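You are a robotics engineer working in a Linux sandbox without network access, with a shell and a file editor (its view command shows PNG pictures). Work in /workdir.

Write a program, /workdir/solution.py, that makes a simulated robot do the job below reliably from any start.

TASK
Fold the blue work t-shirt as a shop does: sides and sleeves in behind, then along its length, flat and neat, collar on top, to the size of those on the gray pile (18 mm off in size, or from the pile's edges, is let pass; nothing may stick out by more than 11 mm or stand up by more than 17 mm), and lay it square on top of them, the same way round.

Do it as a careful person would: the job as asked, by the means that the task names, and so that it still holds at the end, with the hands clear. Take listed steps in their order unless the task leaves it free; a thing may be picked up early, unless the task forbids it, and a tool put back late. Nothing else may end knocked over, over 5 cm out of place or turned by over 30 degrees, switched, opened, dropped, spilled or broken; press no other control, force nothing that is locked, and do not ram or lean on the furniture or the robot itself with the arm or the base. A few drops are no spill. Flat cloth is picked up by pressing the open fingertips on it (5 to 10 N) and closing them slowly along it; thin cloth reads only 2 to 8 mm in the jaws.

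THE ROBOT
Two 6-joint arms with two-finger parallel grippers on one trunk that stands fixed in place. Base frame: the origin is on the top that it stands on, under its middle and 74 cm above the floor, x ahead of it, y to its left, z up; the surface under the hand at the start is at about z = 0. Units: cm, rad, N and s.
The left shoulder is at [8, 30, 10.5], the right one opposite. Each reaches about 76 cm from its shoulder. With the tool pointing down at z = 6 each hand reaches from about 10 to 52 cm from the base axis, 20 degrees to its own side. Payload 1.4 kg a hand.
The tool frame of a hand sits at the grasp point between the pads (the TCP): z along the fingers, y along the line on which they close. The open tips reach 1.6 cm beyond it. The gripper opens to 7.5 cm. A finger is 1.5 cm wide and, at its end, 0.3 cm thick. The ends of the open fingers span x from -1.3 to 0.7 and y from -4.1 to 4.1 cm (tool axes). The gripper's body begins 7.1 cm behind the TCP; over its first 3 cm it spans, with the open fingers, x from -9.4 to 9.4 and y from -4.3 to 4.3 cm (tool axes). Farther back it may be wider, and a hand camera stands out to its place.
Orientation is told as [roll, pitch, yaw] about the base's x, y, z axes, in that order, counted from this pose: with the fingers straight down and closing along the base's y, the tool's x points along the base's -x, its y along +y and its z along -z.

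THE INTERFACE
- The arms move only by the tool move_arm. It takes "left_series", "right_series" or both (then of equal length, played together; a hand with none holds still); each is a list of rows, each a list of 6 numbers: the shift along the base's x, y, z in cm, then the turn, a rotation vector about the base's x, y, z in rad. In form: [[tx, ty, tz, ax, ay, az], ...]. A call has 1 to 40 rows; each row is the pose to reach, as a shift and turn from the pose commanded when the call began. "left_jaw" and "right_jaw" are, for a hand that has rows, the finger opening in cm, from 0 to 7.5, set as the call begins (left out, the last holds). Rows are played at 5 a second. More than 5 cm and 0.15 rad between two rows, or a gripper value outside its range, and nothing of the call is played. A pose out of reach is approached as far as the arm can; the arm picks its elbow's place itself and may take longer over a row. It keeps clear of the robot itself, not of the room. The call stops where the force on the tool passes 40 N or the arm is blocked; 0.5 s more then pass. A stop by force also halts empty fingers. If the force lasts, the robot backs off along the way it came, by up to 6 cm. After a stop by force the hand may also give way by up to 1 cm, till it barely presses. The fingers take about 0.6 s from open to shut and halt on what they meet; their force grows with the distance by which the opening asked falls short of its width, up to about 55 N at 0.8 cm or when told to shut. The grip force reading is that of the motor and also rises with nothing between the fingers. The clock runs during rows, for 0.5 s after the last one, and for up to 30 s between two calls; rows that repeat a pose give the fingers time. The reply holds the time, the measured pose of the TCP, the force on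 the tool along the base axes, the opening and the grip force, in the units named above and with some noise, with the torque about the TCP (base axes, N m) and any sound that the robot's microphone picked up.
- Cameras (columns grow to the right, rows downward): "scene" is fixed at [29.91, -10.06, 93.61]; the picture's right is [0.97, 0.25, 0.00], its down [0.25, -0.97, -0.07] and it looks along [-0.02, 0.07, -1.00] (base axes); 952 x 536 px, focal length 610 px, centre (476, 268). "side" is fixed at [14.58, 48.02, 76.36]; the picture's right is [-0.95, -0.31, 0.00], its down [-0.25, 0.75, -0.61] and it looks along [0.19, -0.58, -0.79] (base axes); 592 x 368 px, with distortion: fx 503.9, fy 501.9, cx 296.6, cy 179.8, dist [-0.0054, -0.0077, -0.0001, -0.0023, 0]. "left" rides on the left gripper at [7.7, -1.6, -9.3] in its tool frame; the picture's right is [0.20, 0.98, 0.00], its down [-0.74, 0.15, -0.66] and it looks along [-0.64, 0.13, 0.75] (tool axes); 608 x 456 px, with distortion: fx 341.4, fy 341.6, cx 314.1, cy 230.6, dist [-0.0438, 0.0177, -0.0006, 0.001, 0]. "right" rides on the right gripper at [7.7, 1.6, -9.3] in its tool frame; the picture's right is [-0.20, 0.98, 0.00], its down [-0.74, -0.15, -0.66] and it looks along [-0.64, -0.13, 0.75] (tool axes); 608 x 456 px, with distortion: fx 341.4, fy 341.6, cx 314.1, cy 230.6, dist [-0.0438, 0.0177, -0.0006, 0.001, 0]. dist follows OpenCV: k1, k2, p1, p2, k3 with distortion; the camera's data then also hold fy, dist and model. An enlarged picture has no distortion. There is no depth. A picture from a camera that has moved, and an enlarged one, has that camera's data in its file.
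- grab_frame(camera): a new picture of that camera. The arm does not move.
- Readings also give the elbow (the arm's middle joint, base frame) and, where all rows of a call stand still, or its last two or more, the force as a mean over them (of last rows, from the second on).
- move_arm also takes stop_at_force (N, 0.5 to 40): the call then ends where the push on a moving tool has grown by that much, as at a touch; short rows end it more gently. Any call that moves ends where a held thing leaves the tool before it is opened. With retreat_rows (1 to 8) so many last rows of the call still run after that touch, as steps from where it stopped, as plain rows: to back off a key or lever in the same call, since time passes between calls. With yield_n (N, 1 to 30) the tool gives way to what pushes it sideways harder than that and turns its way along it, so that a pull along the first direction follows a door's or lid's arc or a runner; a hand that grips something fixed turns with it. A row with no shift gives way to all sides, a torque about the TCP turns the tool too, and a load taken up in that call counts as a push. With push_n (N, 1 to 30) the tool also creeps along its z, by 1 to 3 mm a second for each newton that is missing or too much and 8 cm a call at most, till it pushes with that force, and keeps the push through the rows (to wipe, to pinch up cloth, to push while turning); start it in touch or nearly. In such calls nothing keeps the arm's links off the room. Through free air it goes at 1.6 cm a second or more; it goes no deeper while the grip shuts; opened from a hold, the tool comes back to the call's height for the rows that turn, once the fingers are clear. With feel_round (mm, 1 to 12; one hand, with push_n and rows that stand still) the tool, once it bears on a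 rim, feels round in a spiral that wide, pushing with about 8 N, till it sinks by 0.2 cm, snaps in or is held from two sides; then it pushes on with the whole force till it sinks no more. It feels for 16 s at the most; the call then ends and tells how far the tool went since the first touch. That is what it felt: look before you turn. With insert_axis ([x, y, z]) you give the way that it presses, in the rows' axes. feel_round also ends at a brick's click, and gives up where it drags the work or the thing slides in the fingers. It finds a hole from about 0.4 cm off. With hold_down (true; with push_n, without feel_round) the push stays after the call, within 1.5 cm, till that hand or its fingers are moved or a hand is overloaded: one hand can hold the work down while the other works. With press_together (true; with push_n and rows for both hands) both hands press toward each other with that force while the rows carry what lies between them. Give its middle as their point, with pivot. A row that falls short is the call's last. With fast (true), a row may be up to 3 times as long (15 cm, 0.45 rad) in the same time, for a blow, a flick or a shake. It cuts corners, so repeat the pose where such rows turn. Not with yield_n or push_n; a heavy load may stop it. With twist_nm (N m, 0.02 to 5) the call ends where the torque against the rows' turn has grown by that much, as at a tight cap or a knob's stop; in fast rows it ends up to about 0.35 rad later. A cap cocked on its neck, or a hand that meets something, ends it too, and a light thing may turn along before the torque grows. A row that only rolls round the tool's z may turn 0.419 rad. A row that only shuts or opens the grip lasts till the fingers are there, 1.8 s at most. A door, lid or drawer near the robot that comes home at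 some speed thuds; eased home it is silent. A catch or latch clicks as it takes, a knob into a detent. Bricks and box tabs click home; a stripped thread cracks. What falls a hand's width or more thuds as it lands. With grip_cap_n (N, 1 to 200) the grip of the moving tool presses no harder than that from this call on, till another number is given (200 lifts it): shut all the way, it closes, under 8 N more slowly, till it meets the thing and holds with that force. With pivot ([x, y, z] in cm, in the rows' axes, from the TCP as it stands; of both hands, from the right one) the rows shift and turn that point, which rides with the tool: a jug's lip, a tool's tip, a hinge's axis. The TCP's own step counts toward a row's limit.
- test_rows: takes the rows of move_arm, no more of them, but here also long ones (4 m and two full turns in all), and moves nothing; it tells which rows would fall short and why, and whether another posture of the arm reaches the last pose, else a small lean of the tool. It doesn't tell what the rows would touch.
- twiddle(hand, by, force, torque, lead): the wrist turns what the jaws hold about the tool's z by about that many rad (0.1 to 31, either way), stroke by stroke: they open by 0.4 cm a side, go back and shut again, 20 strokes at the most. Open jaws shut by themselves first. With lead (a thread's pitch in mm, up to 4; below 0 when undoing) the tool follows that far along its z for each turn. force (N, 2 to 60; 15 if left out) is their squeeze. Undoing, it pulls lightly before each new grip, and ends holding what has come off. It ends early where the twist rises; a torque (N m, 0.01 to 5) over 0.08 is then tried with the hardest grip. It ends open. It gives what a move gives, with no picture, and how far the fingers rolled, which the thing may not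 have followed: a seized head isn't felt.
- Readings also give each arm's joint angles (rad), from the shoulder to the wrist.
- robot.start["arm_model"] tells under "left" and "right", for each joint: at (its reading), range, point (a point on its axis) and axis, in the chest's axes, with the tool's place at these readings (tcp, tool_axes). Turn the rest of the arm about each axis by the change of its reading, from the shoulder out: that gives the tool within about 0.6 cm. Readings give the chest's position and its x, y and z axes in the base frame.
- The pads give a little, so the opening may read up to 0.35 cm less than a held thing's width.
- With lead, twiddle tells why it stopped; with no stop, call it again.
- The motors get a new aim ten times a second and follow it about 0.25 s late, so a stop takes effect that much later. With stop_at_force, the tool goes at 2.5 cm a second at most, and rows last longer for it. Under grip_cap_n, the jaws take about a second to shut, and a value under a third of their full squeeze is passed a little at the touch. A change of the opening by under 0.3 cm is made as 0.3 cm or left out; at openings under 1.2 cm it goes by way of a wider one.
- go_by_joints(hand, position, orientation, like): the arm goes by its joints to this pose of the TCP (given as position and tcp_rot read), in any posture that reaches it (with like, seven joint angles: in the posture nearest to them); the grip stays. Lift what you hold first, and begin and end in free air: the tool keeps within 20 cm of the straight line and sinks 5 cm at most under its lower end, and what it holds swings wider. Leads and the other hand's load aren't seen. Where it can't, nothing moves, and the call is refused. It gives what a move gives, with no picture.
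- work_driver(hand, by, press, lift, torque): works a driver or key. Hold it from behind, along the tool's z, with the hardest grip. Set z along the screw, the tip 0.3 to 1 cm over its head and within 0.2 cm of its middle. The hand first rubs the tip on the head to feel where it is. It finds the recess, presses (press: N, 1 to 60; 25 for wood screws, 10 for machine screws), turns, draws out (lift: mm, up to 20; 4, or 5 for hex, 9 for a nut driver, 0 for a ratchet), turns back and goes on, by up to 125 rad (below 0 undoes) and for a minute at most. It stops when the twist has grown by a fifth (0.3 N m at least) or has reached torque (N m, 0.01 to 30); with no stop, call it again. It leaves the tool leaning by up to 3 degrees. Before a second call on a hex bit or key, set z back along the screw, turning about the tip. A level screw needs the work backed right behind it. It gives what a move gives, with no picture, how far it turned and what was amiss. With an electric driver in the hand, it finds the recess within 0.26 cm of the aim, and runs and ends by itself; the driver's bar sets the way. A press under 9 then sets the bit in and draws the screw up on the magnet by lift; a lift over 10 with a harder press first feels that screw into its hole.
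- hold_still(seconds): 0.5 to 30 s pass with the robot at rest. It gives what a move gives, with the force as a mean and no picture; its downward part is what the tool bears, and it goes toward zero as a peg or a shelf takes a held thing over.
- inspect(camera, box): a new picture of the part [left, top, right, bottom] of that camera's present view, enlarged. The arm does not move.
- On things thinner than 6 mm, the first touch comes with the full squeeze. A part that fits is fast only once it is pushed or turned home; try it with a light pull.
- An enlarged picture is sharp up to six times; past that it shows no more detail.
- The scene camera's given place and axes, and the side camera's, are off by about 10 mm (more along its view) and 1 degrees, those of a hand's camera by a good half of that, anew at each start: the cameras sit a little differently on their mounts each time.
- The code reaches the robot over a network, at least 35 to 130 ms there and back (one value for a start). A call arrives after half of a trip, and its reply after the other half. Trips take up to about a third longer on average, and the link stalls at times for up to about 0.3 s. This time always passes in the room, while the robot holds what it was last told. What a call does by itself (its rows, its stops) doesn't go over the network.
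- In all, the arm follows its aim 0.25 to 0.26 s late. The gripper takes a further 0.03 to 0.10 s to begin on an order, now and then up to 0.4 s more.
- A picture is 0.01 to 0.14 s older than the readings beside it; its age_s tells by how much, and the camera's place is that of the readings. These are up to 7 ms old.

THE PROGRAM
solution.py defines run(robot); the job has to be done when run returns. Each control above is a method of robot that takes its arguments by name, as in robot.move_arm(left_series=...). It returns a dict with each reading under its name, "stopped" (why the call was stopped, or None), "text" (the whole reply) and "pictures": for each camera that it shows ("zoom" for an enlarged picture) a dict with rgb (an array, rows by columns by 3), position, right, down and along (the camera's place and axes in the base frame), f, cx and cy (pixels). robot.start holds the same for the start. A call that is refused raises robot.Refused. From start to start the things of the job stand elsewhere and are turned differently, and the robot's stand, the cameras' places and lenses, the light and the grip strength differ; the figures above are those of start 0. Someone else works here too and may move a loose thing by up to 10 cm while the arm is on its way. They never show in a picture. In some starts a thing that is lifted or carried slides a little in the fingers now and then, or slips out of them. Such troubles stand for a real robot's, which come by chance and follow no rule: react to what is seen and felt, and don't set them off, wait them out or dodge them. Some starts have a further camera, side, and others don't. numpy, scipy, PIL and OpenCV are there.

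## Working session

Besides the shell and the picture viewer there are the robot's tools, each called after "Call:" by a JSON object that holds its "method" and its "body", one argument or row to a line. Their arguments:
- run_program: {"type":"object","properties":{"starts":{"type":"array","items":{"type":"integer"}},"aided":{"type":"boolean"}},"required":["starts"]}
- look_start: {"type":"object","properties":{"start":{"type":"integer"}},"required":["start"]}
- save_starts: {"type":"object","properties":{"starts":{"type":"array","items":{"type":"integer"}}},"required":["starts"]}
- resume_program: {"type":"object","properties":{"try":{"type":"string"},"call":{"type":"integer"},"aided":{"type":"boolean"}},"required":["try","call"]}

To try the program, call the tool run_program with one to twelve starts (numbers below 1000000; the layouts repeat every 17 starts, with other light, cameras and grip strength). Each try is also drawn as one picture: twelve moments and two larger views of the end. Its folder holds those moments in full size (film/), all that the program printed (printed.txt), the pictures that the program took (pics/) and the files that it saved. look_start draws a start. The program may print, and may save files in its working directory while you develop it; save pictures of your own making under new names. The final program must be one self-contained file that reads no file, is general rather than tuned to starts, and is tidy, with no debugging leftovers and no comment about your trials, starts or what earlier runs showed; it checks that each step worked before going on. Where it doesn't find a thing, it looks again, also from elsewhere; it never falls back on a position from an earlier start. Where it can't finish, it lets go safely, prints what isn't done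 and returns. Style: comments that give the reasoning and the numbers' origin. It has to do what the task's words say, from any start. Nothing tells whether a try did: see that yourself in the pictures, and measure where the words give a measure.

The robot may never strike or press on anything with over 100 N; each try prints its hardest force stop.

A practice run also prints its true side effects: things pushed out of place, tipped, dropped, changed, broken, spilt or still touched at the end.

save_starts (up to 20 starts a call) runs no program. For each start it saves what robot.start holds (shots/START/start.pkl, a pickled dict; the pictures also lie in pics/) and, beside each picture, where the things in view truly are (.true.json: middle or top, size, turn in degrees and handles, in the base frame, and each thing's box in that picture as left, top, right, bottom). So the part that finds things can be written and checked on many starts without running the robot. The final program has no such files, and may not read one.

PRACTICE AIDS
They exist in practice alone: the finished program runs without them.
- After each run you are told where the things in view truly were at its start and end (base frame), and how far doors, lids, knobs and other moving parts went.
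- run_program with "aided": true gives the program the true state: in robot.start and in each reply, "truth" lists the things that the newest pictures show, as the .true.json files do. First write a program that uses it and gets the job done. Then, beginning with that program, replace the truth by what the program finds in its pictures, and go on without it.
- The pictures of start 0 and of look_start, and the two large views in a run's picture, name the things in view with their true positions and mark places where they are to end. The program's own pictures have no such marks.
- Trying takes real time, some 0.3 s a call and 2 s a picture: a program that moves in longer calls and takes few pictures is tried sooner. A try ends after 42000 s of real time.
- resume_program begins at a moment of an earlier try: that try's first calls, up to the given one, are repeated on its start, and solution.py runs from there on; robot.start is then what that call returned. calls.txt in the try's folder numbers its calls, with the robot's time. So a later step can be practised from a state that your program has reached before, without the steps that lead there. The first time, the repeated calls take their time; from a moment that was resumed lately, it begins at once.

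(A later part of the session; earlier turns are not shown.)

```bash
cd /workdir; cat src/4_vision.py; cat dev/off.py; cat /tmp/t1.py
```

```text
# ---------------------------------------------------------------- the things
# Outlines are measured from pictures, in cm.  A shirt's heading runs from its collar to its hem,
# which on a folded one is from the collar to the fold.

# The spread shirt, from the back of its neck: collar point, shoulder, sleeve, armpit, hem.
HALF_SHIRT = np.array([[0, 0], [-0.15, 2.2], [-0.6, 4.3], [-1.65, 5.8], [-0.5, 6.85], [1.45, 12.1],
                       [3.45, 17.2], [9.55, 27.45], [10.55, 28.15], [20.25, 22.1], [18.65, 18.23],
                       [48.15, 18.23]])
SHIRT = np.vstack([HALF_SHIRT * [1, -1], HALF_SHIRT[:0:-1]])
SHIRT_Z = 0.3

# A gray folded shirt, from its middle; it fills 24.4 by 21.5 cm.
FOLDED = np.array([[10.9, -9.1], [11.6, -3.7], [11.8, 2.3], [11.3, 9.4], [9.3, 9.5], [5.3, 10.2],
                   [-8.2, 10.3], [-9.8, 9.3], [-10.5, 5.7], [-11.8, 4.3], [-11, 0], [-11.6, -2.7],
                   [-11.6, -9.3], [-9.2, -9.3], [-8.3, -10.6], [2.7, -9.9], [8.7, -9.2]])
HALF_SIZE = np.array([12.2, 10.75])
PILE_GEAR = np.array([5.7, -0.7])              # the yellow print on the upper shirt
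LOWER_SHIRT = np.array([-0.9, -0.4, rad(-3)])  # the lower shirt's pose in the upper one's axes
PILE_Z = 4.1


# ---------------------------------------------------------------- pictures

class View:
    """A picture, its camera, and what the robot itself hides in it."""

    def __init__(self, picture, balls, hand=None, tip=None, tool=None, opening=0.0):
        smooth = cv2.GaussianBlur(picture["rgb"].astype(np.float32), (0, 0), 1.0)
        red, green, blue = np.moveaxis(smooth, -1, 0)
        total = red + green + blue + 30    # shares ignore the exposure; 30 drowns the dark noise
        self.red, self.light = red, np.log(total)
        self.blue = (blue - red) / total > 0.1
        self.yellow = (green - blue) / total > 0.17
        self.lens = np.array([[picture["f"], 0, picture["cx"]],
                              [0, picture.get("fy", picture["f"]), picture["cy"]], [0, 0, 1.0]])
        self.distortion = np.array(picture.get("dist", np.zeros(5)), float)
        self.place = np.array(picture["position"], float)
        self.turn = Rotation.from_matrix(np.array([picture[k] for k in ("right", "down", "along")]).T)
        self.told = self.place, self.turn
        self.balls, self.hand, self.tip, self.tool, self.opening = balls, hand, tip, tool, opening

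    def correct(self, mount, slack=None):
        """Apply the mount's error (shift and turn; on a hand, in the tool's axes) and the wrist's."""
        place, turn = self.told
        frame = np.eye(3) if self.hand is None else self.tool
        self.place, self.turn = place + frame @ mount[:3], Rotation.from_rotvec(frame @ mount[3:]) * turn
        if self.hand is not None:
            wrist = Rotation.from_rotvec(slack_turn(self.hand, self.tip, self.tool, slack))
            self.place, self.turn = self.tip + wrist.apply(self.place - self.tip), wrist * self.turn
        return self

    def sights(self, pixels):
        """Lines of sight through the pixels, in the camera's axes."""
        if len(pixels) == 0:
            return np.zeros((0, 3))
        flat = cv2.undistortPoints(np.asarray(pixels, float)[:, None], self.lens, self.distortion)
        return np.c_[flat[:, 0], np.ones(len(pixels))]

    def on_level(self, sights, z):
        """Where the lines of sight cross height z, and the pixels per cm there."""
        rays = sights @ self.turn.as_matrix().T
        depth = (z - self.place[2]) / np.minimum(rays[:, 2], -0.01)
        return self.place[:2] + rays[:, :2] * depth[:, None], self.lens[0, 0] / depth

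    def sights_to(self, points, z):
        seen = (np.c_[points, np.broadcast_to(z, len(points))] - self.place) @ self.turn.as_matrix()
        return seen / np.maximum(seen[:, 2:], 1e-3)

    def sample(self, image, points, z):
        """The image's values at base points (..., 2) at height z; NaN outside the picture."""
        sights = self.sights_to(points.reshape(-1, 2), z)
        sights = np.c_[np.clip(sights[:, :2], -1.5, 1.5), np.ones(len(sights))]
        pixels = cv2.projectPoints(sights, np.zeros(3), np.zeros(3), self.lens, self.distortion)[0]
        values = map_coordinates(image.astype(np.float32), pixels[:, 0, ::-1].T, order=1, cval=np.nan)
        return values.reshape(points.shape[:-1])

    def clear(self, sights):
        """Which lines of sight pass the robot by."""
        rays = sights @ self.turn.as_matrix().T
        rays /= np.linalg.norm(rays, axis=1, keepdims=True)
        free = rays[:, 2] < -0.3
        for hand, balls in enumerate(self.balls):
            if hand == self.hand:
                # Its own fingers make a wedge in the tool's plane x = 0.7.
                eye, way = (self.place - self.tip) @ self.tool, rays @ self.tool
                hit = eye + way * ((0.7 - eye[0]) / np.minimum(way[:, :1], -1e-6))
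                free &= (hit[:, 2] > 0.6) | (abs(abs(hit[:, 1]) - self.opening / 2) > 0.9 - hit[:, 2] / 3)
            else:
                miss = np.linalg.norm(np.cross(rays[:, None], balls - self.place), axis=-1)
                free &= (miss > RADII + 1.0).all(1)
        return free

    def blue_edge(self):
        """Lines of sight to the blue cloth's edge, every third pixel, where nothing hides it."""
        mask = cv2.morphologyEx(self.blue.astype(np.uint8), cv2.MORPH_OPEN, np.ones((5, 5)))
        contours = cv2.findContours(mask, cv2.RETR_EXTERNAL, cv2.CHAIN_APPROX_NONE)[0]
        found, steps = [np.zeros((0, 2))], np.arange(-5, 7.1, 0.5)
        for contour in contours:
            if cv2.contourArea(contour) < 400:
                continue
            points = contour[:, 0].astype(float)
            normals = unit(heading(np.roll(points, -4, 0) - np.roll(points, 4, 0)) + np.pi / 2)[::3]
            points = points[::3]
            # Colour is blurred more than brightness, so against the table the step in red is used.
            across = points[:, None] + normals[:, None] * steps[:, None]
            red = map_coordinates(self.red, [across[..., 1], across[..., 0]], order=1, cval=-1)
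            shift = (steps[np.diff(red).argmax(1)] + 0.25) * (red[:, -1] > 1.8 * red[:, 0] + 15)
            found.append((points + normals * shift[:, None])[red.min(1) >= 0])
        sights = self.sights(np.vstack(found))
        return sights[self.clear(sights)]

    def gears(self, z):
        """Middles of the yellow prints, taken to lie at height z, each with whether it is on blue."""
        mask = cv2.morphologyEx(self.yellow.astype(np.uint8), cv2.MORPH_OPEN, np.ones((3, 3)))
        for contour in cv2.findContours(mask, cv2.RETR_EXTERNAL, cv2.CHAIN_APPROX_NONE)[0]:
            rim = self.on_level(self.sights(contour[:, 0]), z)[0]
            middle, radius = cv2.minEnclosingCircle(rim.astype(np.float32))
            if 2.5 < radius < 5.5 and in_work_area(rim).all():    # the print is 7.8 cm across
                around = self.sample(self.blue, middle + 5 * unit(np.arange(0, 6.3, 0.3)), z)
                yield np.array(middle), np.nansum(around) > 5


def in_work_area(points):
    """On the table before the robot; there are blue and yellow things elsewhere in the room."""
    return (points[:, 0] > 0) & (points[:, 0] < 72) & (abs(points[:, 1]) < 68)


def blue_outline(view, z):
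    points = view.on_level(view.blue_edge(), z)[0]
    return points[in_work_area(points)]


def match(polygon, points, guess, widths=(4, 4, 2, 2, 1, 0.5, 0.5)):
    """The pose near guess that lays the polygon on the points, and the share that then fits."""
    change, left = robust_fit(lambda x: outside(polygon, to_own(guess + x, points)), [20, 20, 1], widths)
    return guess + change, np.mean(abs(left) < 1.5 * widths[-1])


def find_spread_shirt(view, polygon=SHIRT):
    """The shirt's pose, tried from twelve headings, or None."""
    points = blue_outline(view, SHIRT_Z)
    if len(points) < 60:
        return None
    middle = (points.min(0) + points.max(0)) / 2
    tries = [match(polygon, points[::5], np.r_[middle - [23, polygon[:, 1].mean()] @ axes(a), a],
                   (8, 8, 4, 4, 2, 2, 1)) for a in rad(np.arange(-150, 181, 30))]
    pose, share = match(polygon, points, max(tries, key=lambda t: t[1])[0])
    return np.r_[pose[:2], wrap(pose[2])] if share > 0.7 else None


def calibrate(views, shirt):
    """Fit the shirt's pose, the cameras' mounts and the wrists' slack to the shirt's known outline.

    The hands' readings tie it all to the base.  The spreads are the errors that the robot's
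    description gives.  Returns pose, mounts (left, right, scene), slack and the share that fits.
    """
    edges = [view.blue_edge()[::2] for view in views]
    edges = [e[in_work_area(view.on_level(e, SHIRT_Z)[0])] for view, e in zip(views, edges)]

    def split(x):
        return shirt + x[:3], x[3:21].reshape(3, 6), x[21:].reshape(2, 3)

    def residuals(x):
        pose, mounts, slack = split(x)
        points, scales = zip(*[
            (view.correct(mounts[2]) if view.hand is None
             else view.correct(mounts[view.hand], slack[view.hand])).on_level(edge, SHIRT_Z)
            for view, edge in zip(views, edges)])
        return outside(SHIRT, to_own(pose, np.vstack(points))) * np.concatenate(scales)

    spread = [3, 3, 0.04] + ([0.4] * 3 + [0.008] * 3) * 2 + [1, 1, 2] + [0.015] * 3 + [0.05] * 6
    x, left = robust_fit(residuals, spread, (30, 30, 15, 15, 8, 8, 4, 4, 3, 3))
    return *split(x), np.mean(abs(left) < 3)


def pile_edges(view, upper, lower, reach):
    """Where the pile's rim shows against the table, looked for within reach of where it is expected.

    Returns rows of: on the upper shirt (0 or 1), the rim's point and normal in that shirt's own
    axes, and the point seen.  Each shirt is taken as its outline at two heights.
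    """
    sides = np.roll(FOLDED, -1, 0) - FOLDED
    counts = np.ceil(np.linalg.norm(sides, axis=1) / 0.7).astype(int)
    rim = np.vstack([p + np.outer((np.arange(n) + 0.5) / n, s) for p, s, n in zip(FOLDED, sides, counts)])
    normals = np.repeat(unit(heading(sides) - np.pi / 2), counts, 0)
    levels = [(upper, 3.6), (upper, 2.7), (lower, 1.5), (lower, 0.5)]
    steps, found = np.arange(-reach, reach, 0.08), [np.zeros((0, 7))]
    for pose, z in levels:
        sights = view.sights_to(to_base(pose, rim), z)
        outermost = view.clear(sights)
        for other, other_z in levels:
            outermost &= outside(FOLDED, to_own(other, view.on_level(sights, other_z)[0])) > -0.01
        if outermost.any():
            points, out = rim[outermost], normals[outermost]
            across = to_base(pose, points[:, None] + out[:, None] * steps[:, None])
            light = view.sample(view.light, across, z)
            rise = np.nan_to_num(light[:, 4:] - light[:, :-4])
            rows, best = np.arange(len(points)), rise.argmax(1) + 2
            near = abs(steps - steps[best, None]) < 0.6
            gray = np.where(near, view.sample(view.blue, across, z), 0).sum(1) < 1
            keep = gray & (rise.max(1) > 0.15)
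            found.append(np.c_[np.full(len(points), z > 2), points, out, across[rows, best]][keep])
    return np.vstack(found)


def fit_pile(views, guess, stacked=None, spread=(3, 3, 0.3), reaches=(3.0, 1.5)):
    """The upper gray shirt's pose, and how many cm of rim bear it out.

    stacked is its pose before cloth was drawn over it.  When it is nudged from there, the lower
    shirt goes along by a little over half.
    """
    def lower(upper):
        above = upper if stacked is None else stacked + [0.65, 0.65, 0.5] * (upper - stacked)
        return np.r_[to_base(above, LOWER_SHIRT[:2]), above[2] + LOWER_SHIRT[2]]

    def residuals(x):
        own = np.where(seen[:, :1], to_own(guess + x, seen[:, 5:]), to_own(lower(guess + x), seen[:, 5:]))
        return ((own - seen[:, 1:3]) * seen[:, 3:5]).sum(1)

    pose, left = guess, np.zeros(0)
    for reach in reaches:
        seen = np.vstack([pile_edges(view, pose, lower(pose), reach) for view in views])
        change, left = robust_fit(residuals, spread, reach * np.array([0.6, 0.4, 0.25, 0.25]))
        pose = guess + change
    return pose, 0.7 * np.sum(abs(left) < 0.35)


def find_pile(view):
    """The pile's pose, from the print that is not on blue and the rim round it, or None."""
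    tries = [fit_pile([view], np.r_[gear - PILE_GEAR @ axes(a), a], spread=(1.5, 1.5, 0.2))
             for gear, on_blue in view.gears(PILE_Z) if not on_blue for a in rad(np.arange(-160, 181, 20))]
    pose, support = max(tries, key=lambda t: t[1], default=(None, 0))
    return fit_pile([view], pose, reaches=(1.5, 1.0))[0] if support > 22 else None


def side_line(points, side, start, end):
    """Line (slope, offset) through a side's points between start and end along the own x."""
    points = points[(points[:, 0] > start) & (points[:, 0] < end) & (points[:, 1] * side > 6)]
    if len(points) < 6 or np.ptp(points[:, 0]) < 0.4 * (end - start):
        return None
    line = np.polyfit(*points.T, 1)
    for _ in range(3):
        line = np.polyfit(*points.T, 1, w=1 / (1 + (points[:, 1] - np.polyval(line, points[:, 0])) ** 2))
    return line


def square_up(points, pose, half_length):
    """Lay a rectangle on an outline, starting from pose.

    Its heading is the mean of the two sides' and the front edge's.  Returns the pose, the lines of
    the left, right and front edges in its axes, and its half length; or None if an edge is missing.
    """
    for _ in range(4):
        own = to_own(pose, points)
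        lines = [side_line(own, side, 5 - half_length, half_length - 2.5) for side in (1, -1)]
        lines.append(side_line(own[:, ::-1], 1, -7.5, 7.5))
        back = own[(own[:, 0] < -6) & (abs(own[:, 1]) < 9), 0]
        if any(line is None for line in lines) or len(back) < 6:
            return None
        left, right, front = lines
        half_length = (front[1] - back.min()) / 2
        middle = [front[1] - half_length, (left[1] + right[1]) / 2]
        pose = np.r_[to_base(pose, middle), pose[2] + np.arctan((left[0] + right[0] - front[0]) / 3)]
    return pose, lines, half_length


def find_folded(view, z, near):
    """square_up() for the blue cloth, wherever it lies, heading within 45 degrees of near."""
    points = blue_outline(view, z)
    if len(points) < 40:
        return None
    angle = rad(cv2.minAreaRect(points.astype(np.float32))[2])
    angle = near + wrap(4 * (angle - near)) / 4
    own = points @ axes(angle).T
    middle = (own.min(0) + own.max(0)) / 2 @ axes(angle)
    return square_up(points, np.r_[middle, angle], np.ptp(own[:, 0]) / 2)


def draped_outline(view, pile):
    """The folded shirt's outline where it lies partly or wholly on the pile.

    Its rim is 1.2 cm above what bears it.  It is stiff enough to stand 1 cm out over the pile's
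    edge, and beyond that slopes down by about a half.
    """
    sights = view.blue_edge()
    points = view.on_level(sights, PILE_Z)[0]
    for _ in range(4):
        beyond = outside(FOLDED, to_own(pile, points))
        points = view.on_level(sights, 1.2 + np.clip(PILE_Z - 0.5 * (beyond - 1), 0, PILE_Z))[0]
    return points[in_work_area(points)]


# offline harness for the perception in src/
import sys,json,glob,os,time,re,pickle
exec(''.join(open(f).read() for f in sorted(glob.glob('/workdir/src/[124]_*.py'))))
np.set_printoptions(suppress=True,precision=2,linewidth=200)
def truth0(n): return sum([json.load(open(f))['things'] for f in sorted(glob.glob(f'/workdir/shots/{n}/pics/000_*.true.json'))],[])
def tblue(T): return [t for t in T if 'blue' in t['name']][0]
def tshirt(T):
    c=np.array(tblue(T)['own_corners'])[:,:2]; f=heading(c[0]-c[1])+np.pi/2; return np.r_[(c[0]+c[1])/2-48.15*unit(f),f]
def tpile(T):
    t=[t for t in T if 'gray' in t['name'] and t['centre'][2]>2]; return np.r_[t[0]['centre'][:2],rad(t[0]['yaw']-90)] if t else None
def mkview(p,o,cam):
    tips=[];tools=[];balls=[]
    for i,h in enumerate(HANDS):
        M=Rotation.from_euler('xyz',o[h+'_tcp_rot']); R=M.as_matrix()@DOWN; tip=np.array(o[h+'_position'])+TIP*R[:,2]; tips.append(tip); tools.append(R)
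        balls.append(arm_shape(i,np.r_[tip,M.as_euler('ZXY')*[1,1,-1]],np.zeros(3))[1])
    if cam=='scene': v=View(p,balls)
    else: i=HANDS.index(cam); v=View(p,balls,i,tips[i],tools[i],o[cam+'_gripper_width'])
    v.truth=p.get('truth') or []; v.rgb=p['rgb']; v.tips=tips; return v
def view(run,tag,cam,cal=None):
    f=f'/workdir/runs/{run}/{tag}_{cam}'
    if not os.path.exists(f+'.json'): return None
    p=json.load(open(f+'.json')); p['rgb']=cv2.imread(f+'.jpg')[...,::-1]; v=mkview(p,p['read'],cam)
    if cal is not None: v.correct(cal[1][2]) if cam=='scene' else v.correct(cal[1][v.hand],cal[2][v.hand])
    return v
def view0(n):
    o=pickle.load(open(f'/workdir/shots/{n}/start.pkl','rb')); return mkview(o['pictures']['scene'],o,'scene')
def diff(a,b): return None if a is None or b is None else np.r_[to_own(b,a[:2]),np.degrees(wrap(a[2]-b[2]))]
exec(open('/workdir/dev/off.py').read())
print(*[f'{n}{diff(find_spread_shirt(view0(n)),tshirt(truth0(n)))}' for n in range(20)])
CAL={}
for n in (0,1,2,3,6,7,8,10,11,14,15,16):
    r=f'008_start{n}'; V=[view0(n),view(r,'w','scene')]+[view(r,t,h) for t in 'wv' for h in HANDS]; t=time.process_time()
    s=find_spread_shirt(V[1]); t1=time.process_time(); c=CAL[n]=calibrate(V,s); t2=time.process_time(); p=find_pile(V[1])
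    print(n,diff(c[0],tshirt(V[1].truth)),'slack',np.degrees(c[2]).ravel().round(1),'%.2f'%c[3],'pile',diff(p,tpile(truth0(n))),'cpu %.1f %.1f %.1f'%(t1-t,t2-t1,time.process_time()-t2))
pickle.dump(CAL,open('/tmp/cal.pkl','wb'))
```

```bash
cd /workdir; cat dev/c7.py; cat dev/e7.py
```

```text
def pinch(A,tag,hs,S0,opening,floor,force=8.5):
    up=S0.copy(); up[:,2]=floor+3
    A.travel(dict(zip(hs,up)),z=floor+4,jaw={h:opening for h in hs},tag=tag+' above')
    dn=S0.copy(); dn[:,2]=floor-.7
    A.go({h:[d] for h,d in zip(hs,dn)},step=1.7,tag=tag+' touch')
    for i,h in enumerate(hs):
        x=A.state(h); dn[i,2]=x[2]-force*np.linalg.norm(x[:2]-BASE[h])/225
    A.go({h:[d] for h,d in zip(hs,dn)},tag=tag+' press')
    A.snap(tag+'0',*hs)
    A.stay(hs,1,jaw={h:0 for h in hs},tag=tag+' close',grip_cap_n=40)
    if max(A.last[h+'_gripper_width'] for h in hs)>1.6: A.stay(hs,2,tag=tag+' close2')
    A.snap(tag+'1',*hs)
def grip_leans(hs,row):
    c=[]; B=[]
    for h,x in zip(hs,row):
        m,b=arm(h,[[np.r_[x[:2],x[2]+dz,x[3],0,g] for g in GB] for dz in (0,3)],True); c.append(GB**2+300*np.maximum(.04-m.min(0),0)); B.append(b)
    if len(hs)==1: return [GB[c[0].argmin()]]
    t=c[0][:,None]+c[1]+5*np.maximum(1.2-gap(B[0][:,:,None],B[1][:,None]).min(0),0)
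    return GB[list(np.unravel_index(t.argmin(),t.shape))]
def prepare(hs,legs,step=2.2,**kw):
    rows=[line(l,step) for l in legs]; allr=np.concatenate([rows[0]]+[r[1:] for r in rows[1:]])
    b=grip_leans(hs,allr[0])
    if kw.pop('joint',0): S=lean2(allr)
    else: S=plan2(allr,first=[(0,x) for x in b],**kw) if len(hs)==2 else plan(hs[0],allr[:,0],first=(0,b[0]),a0=allr[:,0,4],**kw)[:,None]
    k=np.r_[0,np.cumsum([len(r)-1 for r in rows])]
    if len(hs)==2: log('  PLAN',quality(S),np.degrees(S[k,:,4:]).round().astype(int).tolist())
    return [S[a:b+1] for a,b in zip(k[:-1],k[1:])]
def carry(A,tag,hs,legs,opening,floor=.3,cams=('scene','side')):
    hs=list(hs); pinch(A,tag,hs,legs[0][0],opening,floor)
    for j,S in enumerate(legs):
        A.follow(hs,S,tag=f'{tag} leg{j}')
        A.snap(f'{tag}{j+2}',*cams)
def side_fold(A,tag,hem,u,v,sg,V,drag,tilt,goal=None):
    yaw=heading(u); g=[hem+sg*u*V['half'][0]+v*V['hemv'],hem+sg*u*V['half'][1 if sg>0 else 2]+v*44.8]; span=np.linalg.norm(g[0]-g[1])
    flip=-1 if yaw+np.pi/2-heading(g[1]-3*u-BASE['right'])>rad(118) else 1
    yw=[yaw-np.pi/2,yaw+flip*np.pi/2]
    def wp(l,r,t):
        d=np.array(r)-l; lose=span-np.sqrt(span**2-d@d)
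        return [np.r_[g[0]-sg*u*l[0]+v*lose,l[1],yw[0],-sg*t],np.r_[g[1]-sg*u*r[0],r[1],yw[1],flip*sg*t]]
    R=np.array([(0,.4),(1.5,6),(5,12),(10,16.5),(15,17.3),(14,15.5),(7,12),(2,7),(-1.5,2.8),(-drag[1],1.5)])
    L=np.array([(0,.4),(1,3.5),(3,6.5),(6,18.7-V['half'][0]),(20.2-V['half'][0],19.2-V['half'][0]),(19.2-V['half'][0],15.7-V['half'][0]),(5,4.5),(1.5,3.2),(-1.5,2),(-drag[0],1.5)])
    if V['high']: L=np.array([(0,.4),(1.5,6),(5,12),(10,15),(14,14),(13,8),(7,4.8),(2,3.2),(-1.5,2),(-drag[0],1.5)])
    for Q,d in zip((L,R),drag): Q[5:-1,0]-=max(d-3,0)*np.array([.1,.35,.65,.9])
    T=rad(tilt)*np.array([0,0,0,.2,.5,.7,1,1,1,1])
    W=np.array([wp(*x) for x in zip(L,R,T)])
    legs=[W[:5],W[4:]]
    if goal is not None:
        h2,a2=goal; u2,v2=unit(a2),unit(a2-np.pi/2); E=W[-1].copy(); E[:,3]+=a2-yaw
        E[:,:2]=[h2+u2*((p-hem)@u)+v2*((p-hem)@v) for p in g]; legs.append([W[-1],E]); log('slide',E[:,:2]-W[-1,:,:2])
    carry(A,tag,HANDS,prepare(HANDS,legs),V['open'],cams=('scene',))
    A.stay(HANDS,1,jaw={h:3.5 for h in HANDS},tag=tag+' open')
def bezier(p0,h0,p1,h1,n=14,k=.4):
    d=np.linalg.norm(p1-p0)*k; C=np.array([p0,p0+d*unit(h0),p1-d*unit(h1),p1]); t=np.linspace(0,1,n)[:,None]
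    P=(1-t)**3*C[0]+3*t*(1-t)**2*C[1]+3*t*t*(1-t)*C[2]+t**3*C[3]; D=(1-t)**2*(C[1]-C[0])+2*t*(1-t)*(C[2]-C[1])+t*t*(C[3]-C[2])
    return P,np.unwrap(np.arctan2(D[:,1],D[:,0]))
def view_pose(h,X,prefer=None,avoid=None,n=40000):
    """pose from which the camera of hand h (jaws shut) sees all points X"""
    sy=1 if h=='right' else -1; c=X.mean(0); d=c[:2]-BASE[h]; q=np.random.default_rng(1).uniform(-1,1,(6,n))
    az=heading(d)+.9*q[0]; r=36+22*q[1]
    S=np.c_[BASE[h]+r[:,None]*unit(az).T,31+17*q[2],az+2*q[3],.8*q[4],.6*q[5]]
    S=S[arm(h,S)>.12]; p,R=tool(S); C=p+R@np.array([7.7,1.6*sy,-9.3]); D=(X-C[:,None])@R
    Y=D@np.array([[-.2*sy,.98,0],[-.74,-.15*sy,-.66],[-.64,-.13*sy,.75]]).T
    t=-7/np.minimum(D[...,0],-1e-6); y,z=1.6*sy+t*D[...,1],-9.3+t*D[...,2]
    ok=((abs(Y[...,0])<.82*Y[...,2])&(abs(Y[...,1])<.63*Y[...,2])&((z>2.2)|(abs(y)>.8+.33*(2-z)))).mean(1)
    E=C-c; dist=np.linalg.norm(E,axis=1); score=6*ok+(E[:,2]/dist)**2*50/np.maximum(dist,38)
    score-=5*((C[:,0]<20)&(abs(C[:,1])<20))
    if prefer is not None: score+=.5*np.minimum(E[:,:2]@prefer/10,1)
    k=np.argsort(-score)[:200]; S,score=S[k],score[k]
    if avoid is not None: score-=np.maximum(5-gap(arm(h,S,True)[1][:,None],avoid).min(1),0)
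    i=score.argmax(); log('view',h,S[i,:3],np.degrees(S[i,3:]).round(),'cam',C[k[i]],'ok',ok[k[i]],'dist',dist[k[i]].round())
    return S[i]
def box(c,a,l,w,z): return np.array([np.r_[c+i*l*unit(a)+j*w*unit(a+np.pi/2),z] for i in(-1,0,1) for j in(-1,0,1)])
def quick(S,speed):
    d=np.r_[0,np.cumsum(np.maximum(np.linalg.norm(np.diff(S[...,:3],axis=0),axis=-1)/(speed/5),np.linalg.norm(np.diff(S[...,3:],axis=0),axis=-1)/.36).max(1))]
    n=int(np.ceil(d[-1]))+1; w=np.ones(n); w[[0,-1]]=.5; t=np.r_[0,np.cumsum(w)]/w.sum()*d[-1]
    return np.stack([np.interp(t,d,c) for c in S.reshape(len(S),-1).T],1).reshape((n+1,)+S.shape[1:])
def frame(a): return np.array([unit(a),unit(a+np.pi/2)])
def package(A):
    t=blue(A.truth); C=np.array(t['corners'])[:,:2]; c=C.mean(0); f=heading(c-t['neck'][:2]); L=(C-c)@frame(f).T; M=np.sign(L)*[10.5,10.5]
    f+=np.arctan2((M[:,0]*L[:,1]-M[:,1]*L[:,0]).sum(),(M*L).sum())
    return c-.7*unit(f),f,C
def pile_gap(P,pc,pa): return np.linalg.norm(np.maximum(abs((P-pc)@frame(pa).T)-[13,11.5],0),axis=-1).min()
def run(robot):
    A=Arms(robot); key=round(float(robot.start['pictures']['scene']['position'][0]),1)
    V=A.V=dict(half=(10.,10.1,10.6),hemv=4.,high=False,open=4.,tilt=30,w=8.4,open2=6.,mid=(28.3,-1),f=94,h0=17,H=17,speed=52,sig=5,zd=8.5,LQ=15.5,grip='D',stretch=.3,over=.5,inset=2.2); V.update(VAR.get(key,{})); log(V)
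    hem,u,v=shirt_frame(A.truth); pc,pd,pa=pile_frame(A.truth); ALL=('scene','side','left','right'); y=heading(u)
    A.travel({'left':view_pose('left',box(pc,pa,13,11.5,4),unit(pa+np.pi/2)),'right':[30,-52,14,rad(40),0,0]},z=12,jaw={h:0 for h in HANDS}); A.snap('p',*ALL)
    for j,q in enumerate((((10,-25,-4),(40,25,-5)),((6,-60,0),(38,60,0)))):
        A.travel({h:plan(h,[np.r_[hem+p*v+d*u,13,y+rad(a)]])[0] for h,(p,a,d) in zip(HANDS,q)},z=12)
        if j==0: A.snap('w','left','right','scene')
    for h,p in A.snap('v','left','right').items():
        if p is None: continue
        hem,u,v=shirt_frame(A.truth)
        x,q=hand_error(h,[(p,*A.read(h))],hem,u,v); log('ERR',h,x[:3],np.degrees(x[3:6]),x[6:9],q)
        old=A.state(h); ERR[h][3:]=x[3:6]; A.cmd[h]+=A.state(h)-old
    side_fold(A,'a',hem,u,v,1,V,(3+np.clip(31-hem[0],0,10),3),V['tilt'])
    A.snap('a9','scene','side')
    c=np.array(blue(A.truth)['own_corners'])[:,:2]; p,q=c[1],c[2]
    a=heading(q-p)+np.arctan2(27.5-18.23,38.65); v=unit(a); u=np.array([-v[1],v[0]]); hem=p+18.23*u
    f0=rad(V['f']); F=frame(f0); edge=np.linspace(-10.5,10.5,5)[:,None]*F[1]; h2=V['mid']+23.7*F[0]
    while pile_gap(h2+edge,pc,pa)<1: h2-=[0,.5]
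    side_fold(A,'b',hem,u,v,-1,V,(3,3),V['tilt'],(h2,f0-np.pi/2))
    A.travel({'left':[27,31,9,rad(0),0,0],'right':[30,-36,9,rad(10),0,0]},z=8,tag='b park'); A.snap('b9','scene','side')
    t=blue(A.truth); C=np.array(t['corners'])[:,:2]; neck=np.array(t['neck'][:2])
    hem=C[np.argsort(C@v)[:2]].mean(0); a=heading(neck-hem); v=unit(a); u=np.array([-v[1],v[0]])
    mid=(neck+hem)/2+.2*v; f0=heading(-v); h0,H=V['h0'],V['H']; Lf=22.5; d=np.sqrt(Lf**2-h0**2); total=d+V['sig']+23.5
    end=((19 if V['f']>85 else 15)-mid[1])/-v[1]
    while pile_gap(mid-end*v+edge,pc,pa)<3 and mid[1]+end-total>-28: end-=.5
    end=max(end,total-mid[1]-(25.5 if V['f']>85 else 29)); k=total-end; sh=d-k
    def both(s,z,dw=0): return [np.r_[mid-s*v+sg*(V['w']+dw)*u,z,f0-np.pi/2,-rad(15)*(s>0)] for sg in ((1,-1) if V['f']>85 else (-1,1))]
    rise=[(0,.5)]+[(-k+np.sqrt(Lf**2-z*z)-d,z) for z in (2.5,8,13,h0)]; rise.insert(1,(-1.5,2))
    e=sh+V['sig']; dH=np.sqrt(Lf**2-H*H)
    flip=[(-k,h0),(sh-4,H),(e+dH-2,H),(e+19.5,12)]; last=[flip[-1],(e+21.7,7),(e+23,3.5,V['stretch']),(end,2.2,V['stretch'])]
    log('flip',np.round(rise+flip).tolist(),'tent',mid+k*v,'end',mid-end*v)
    legs=prepare(HANDS,[[both(*c) for c in l] for l in (rise,flip,last)],joint=1); hs=list(HANDS)
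    S0=legs[0][0].copy(); S0[:,:2]-=np.maximum(S0[:,5:],0)*1.6*u
    pinch(A,'c',hs,S0,V['open2'],.5)
    got=np.array([A.state(h)[:2] for h in HANDS])-legs[0][0,:,:2]; log('offset',got@u,got@v)
    for j,S in enumerate(legs):
        S=S.copy(); S[...,:2]+=(got@u)[:,None]*u
        if j==1: A.follow(hs,quick(S,V['speed']),tag=f'c leg{j}',fast=True)
        else: A.follow(hs,S,tag=f'c leg{j}')
        A.snap(f'c{j+2}',*ALL)
    A.stay(HANDS,1,jaw={h:4.5 for h in HANDS},tag='c open')
    A.travel({'left':[27,36,11,rad(30),0,0],'right':[28,-24,11,rad(30),0,0]},z=10,tag='c park'); A.snap('c9','scene','side','left')
    c,f,C=package(A); corner=C[(C@unit(f+np.pi/4)).argmax()]
    if V['grip']=='D': g=corner-V['inset']*unit(f+rad(40)); rel=rad(-50)
    elif V['grip']=='F': g=corner-[1.2,1.6]@frame(f); rel=rad(-90)
    else:
        e=heading(corner-C[(C@unit(f+np.pi*.75)).argmax()]); g=corner-[V['grip']-.6,V['inset']-.3]@frame(e); rel=rad(-8 if V['f']<85 else -25)
    row=np.r_[g,1,f+rel,0]; pinch(A,'d',['left'],np.r_[row,grip_leans(['left'],[row])][None],6,1.,7.)
    x=A.state('left'); A.go({'left':[np.r_[x[:2]+1.5*unit(f+.6),6,A.cmd['left'][3:]]]},step=2.2,tag='d lift'); A.snap('d2',*ALL)
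    for j,rest in enumerate((24,12,5,2,0,0)):
        if hasattr(A,'pile'): pc,pa=np.array(A.pile[0][:2]),rad(A.pile[1]-90)
        c,f,C=package(A); g=A.state('left')[:2]; gb=frame(f)@(g-c); dg=heading(gb); LQ=V['LQ']; goal=pc+gb@frame(pa)
        log('DRAG',j,'c',frame(pa)@(c-pc),'f',np.degrees(f-pa).round(1),'gb',gb)
        P,Hd=bezier(g-LQ*unit(f+dg),f+dg,goal-(LQ+5)*unit(pa+dg),pa+dg,k=.33,n=13); P=np.vstack([P,goal-LQ*unit(pa+dg)]); Hd=np.r_[Hd,pa+dg]
        if j==5 and abs(f-pa)<rad(3): break
        if j>=3: P=np.linspace(P[0],P[-1],14); hm=pa+dg+np.clip(wrap(heading(P[-1]-P[0])-pa-dg),-.3,.3)*(j==3); Hd=np.interp(range(14),[0,3,10,13],[f+dg,hm,hm,pa+dg])
        if j==5: P=np.linspace(P[0],P[0]+.05*unit(f+dg),14); Hd=np.linspace(f,pa,14)+dg
        W=np.array([np.r_[p+LQ*unit(h),0,h-dg+rel,0] for p,h in zip(P,Hd)])
        for p in W:
            d=p[:2]-BASE['left']; p[:2]=BASE['left']+d*max(1,17/np.linalg.norm(d)); p[3]=np.clip(p[3],heading(d)-rad(108),heading(d)+rad(108))
        s=np.r_[0,np.cumsum(np.linalg.norm(np.diff(P,axis=0),axis=1))]; W[:,2]=np.interp(s[-1]-s,[0,10],[6.5,V['zd']]); W[0,:4]=A.cmd['left'][:4]
        if s[-1]<rest+.5 and rest: continue
        cut=np.array([np.interp(s[-1]-rest,s,q) for q in W.T]); W=np.vstack([W[s<s[-1]-rest],cut]); log('  expect f',np.degrees(np.interp(s[-1]-rest,s,Hd)-dg-pa).round(1))
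        S=plan('left',line(W[:,None],2.2,ease=False)[:,0],first=A.cmd['left'][4:],twist=10)
        A.follow(['left'],S[:,None],tag=f'd leg{j}')
        if j<=1 and A.cmd['right'][2]<12: A.travel({'right':view_pose('right',box(pc-2*unit(pa+.8),pa,15,13,4),avoid=arm('left',S[-1:],True)[1])},z=12,jaw={'right':0})
        A.snap(f'd{j+3}',*ALL)
    A.go({'left':[A.cmd['left']-[0,0,.7,0,0,0]]},tag='down')
    A.stay(['left'],1,jaw={'left':5},tag='open')
    def look(tag,sg):
        A.travel({'left':view_pose('left',box(pc,pa,13,11.5,5),unit(pa+sg*np.pi/2))},z=13,tag='view'); A.stay(['left'],1,jaw={'left':0}); A.snap(tag,*ALL)
    def report(tag):
        pc,pa=(np.array(A.pile[0][:2]),rad(A.pile[1]-90)) if hasattr(A,'pile') else (pc0,pa0)
        c,f,C=package(A); L=(C-pc)@frame(pa).T; log('STATE',tag,frame(pa)@(c-pc),np.degrees(f-pa).round(1),L.round(1).tolist(),'top',blue(A.truth)['top_z'],'pile',pc,np.degrees(pa)); return pc,pa,L
    pc0,pa0=pc,pa; look('e0',1); A.travel({'right':[30,-30,14,rad(30),0,0]},z=14)
    done=set()
    for j in range(4):
        pc,pa,L=report(j); L=[q for q in L if (q[0]>0,q[1]>0) not in done]
        if not L: break
        q=max(L,key=lambda q:abs(q[1])); sg=np.sign(q[1]); done.add((q[0]>0,q[1]>0))
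        if abs(q[1])<11.3: break
        x=8 if q[0]>0 else -7.5; out=abs(q[1])+2.3
        W=np.array([np.r_[pc+[x,sg*y]@frame(pa),z,pa] for y,z in ((out,10),(out,3.2),(11.7,3.2),(11.2,4.5),(11-V['over'],4.6),(13,4.8),(13.5,10))])
        S=plan('left',line(W[:,None],1.5,ease=False)[:,0],wa=3); A.travel({'left':S[0]},z=10,tag='push above'); A.snap(f'f{j}a','left'); A.follow(['left'],S[:,None],tag='push'); A.snap(f'f{j}','left','scene','side')
    pc,pa,L=report('pushed'); look('e1',-1)
    for j,y in enumerate(V.get('pats',())):
        W=np.array([np.r_[pc+[9,y]@frame(pa),z,pa] for z in (11,5.2,11)]); S=plan('left',line(W[:,None],2,ease=False)[:,0],wa=9)
        A.travel({'left':S[0]},z=11,jaw={'left':5},tag='pat above'); A.follow(['left'],S[:,None],tag='pat'); A.snap(f'g{j}','left','scene'); report('pat')
    if 'pats' in V: look('e2',1)
```

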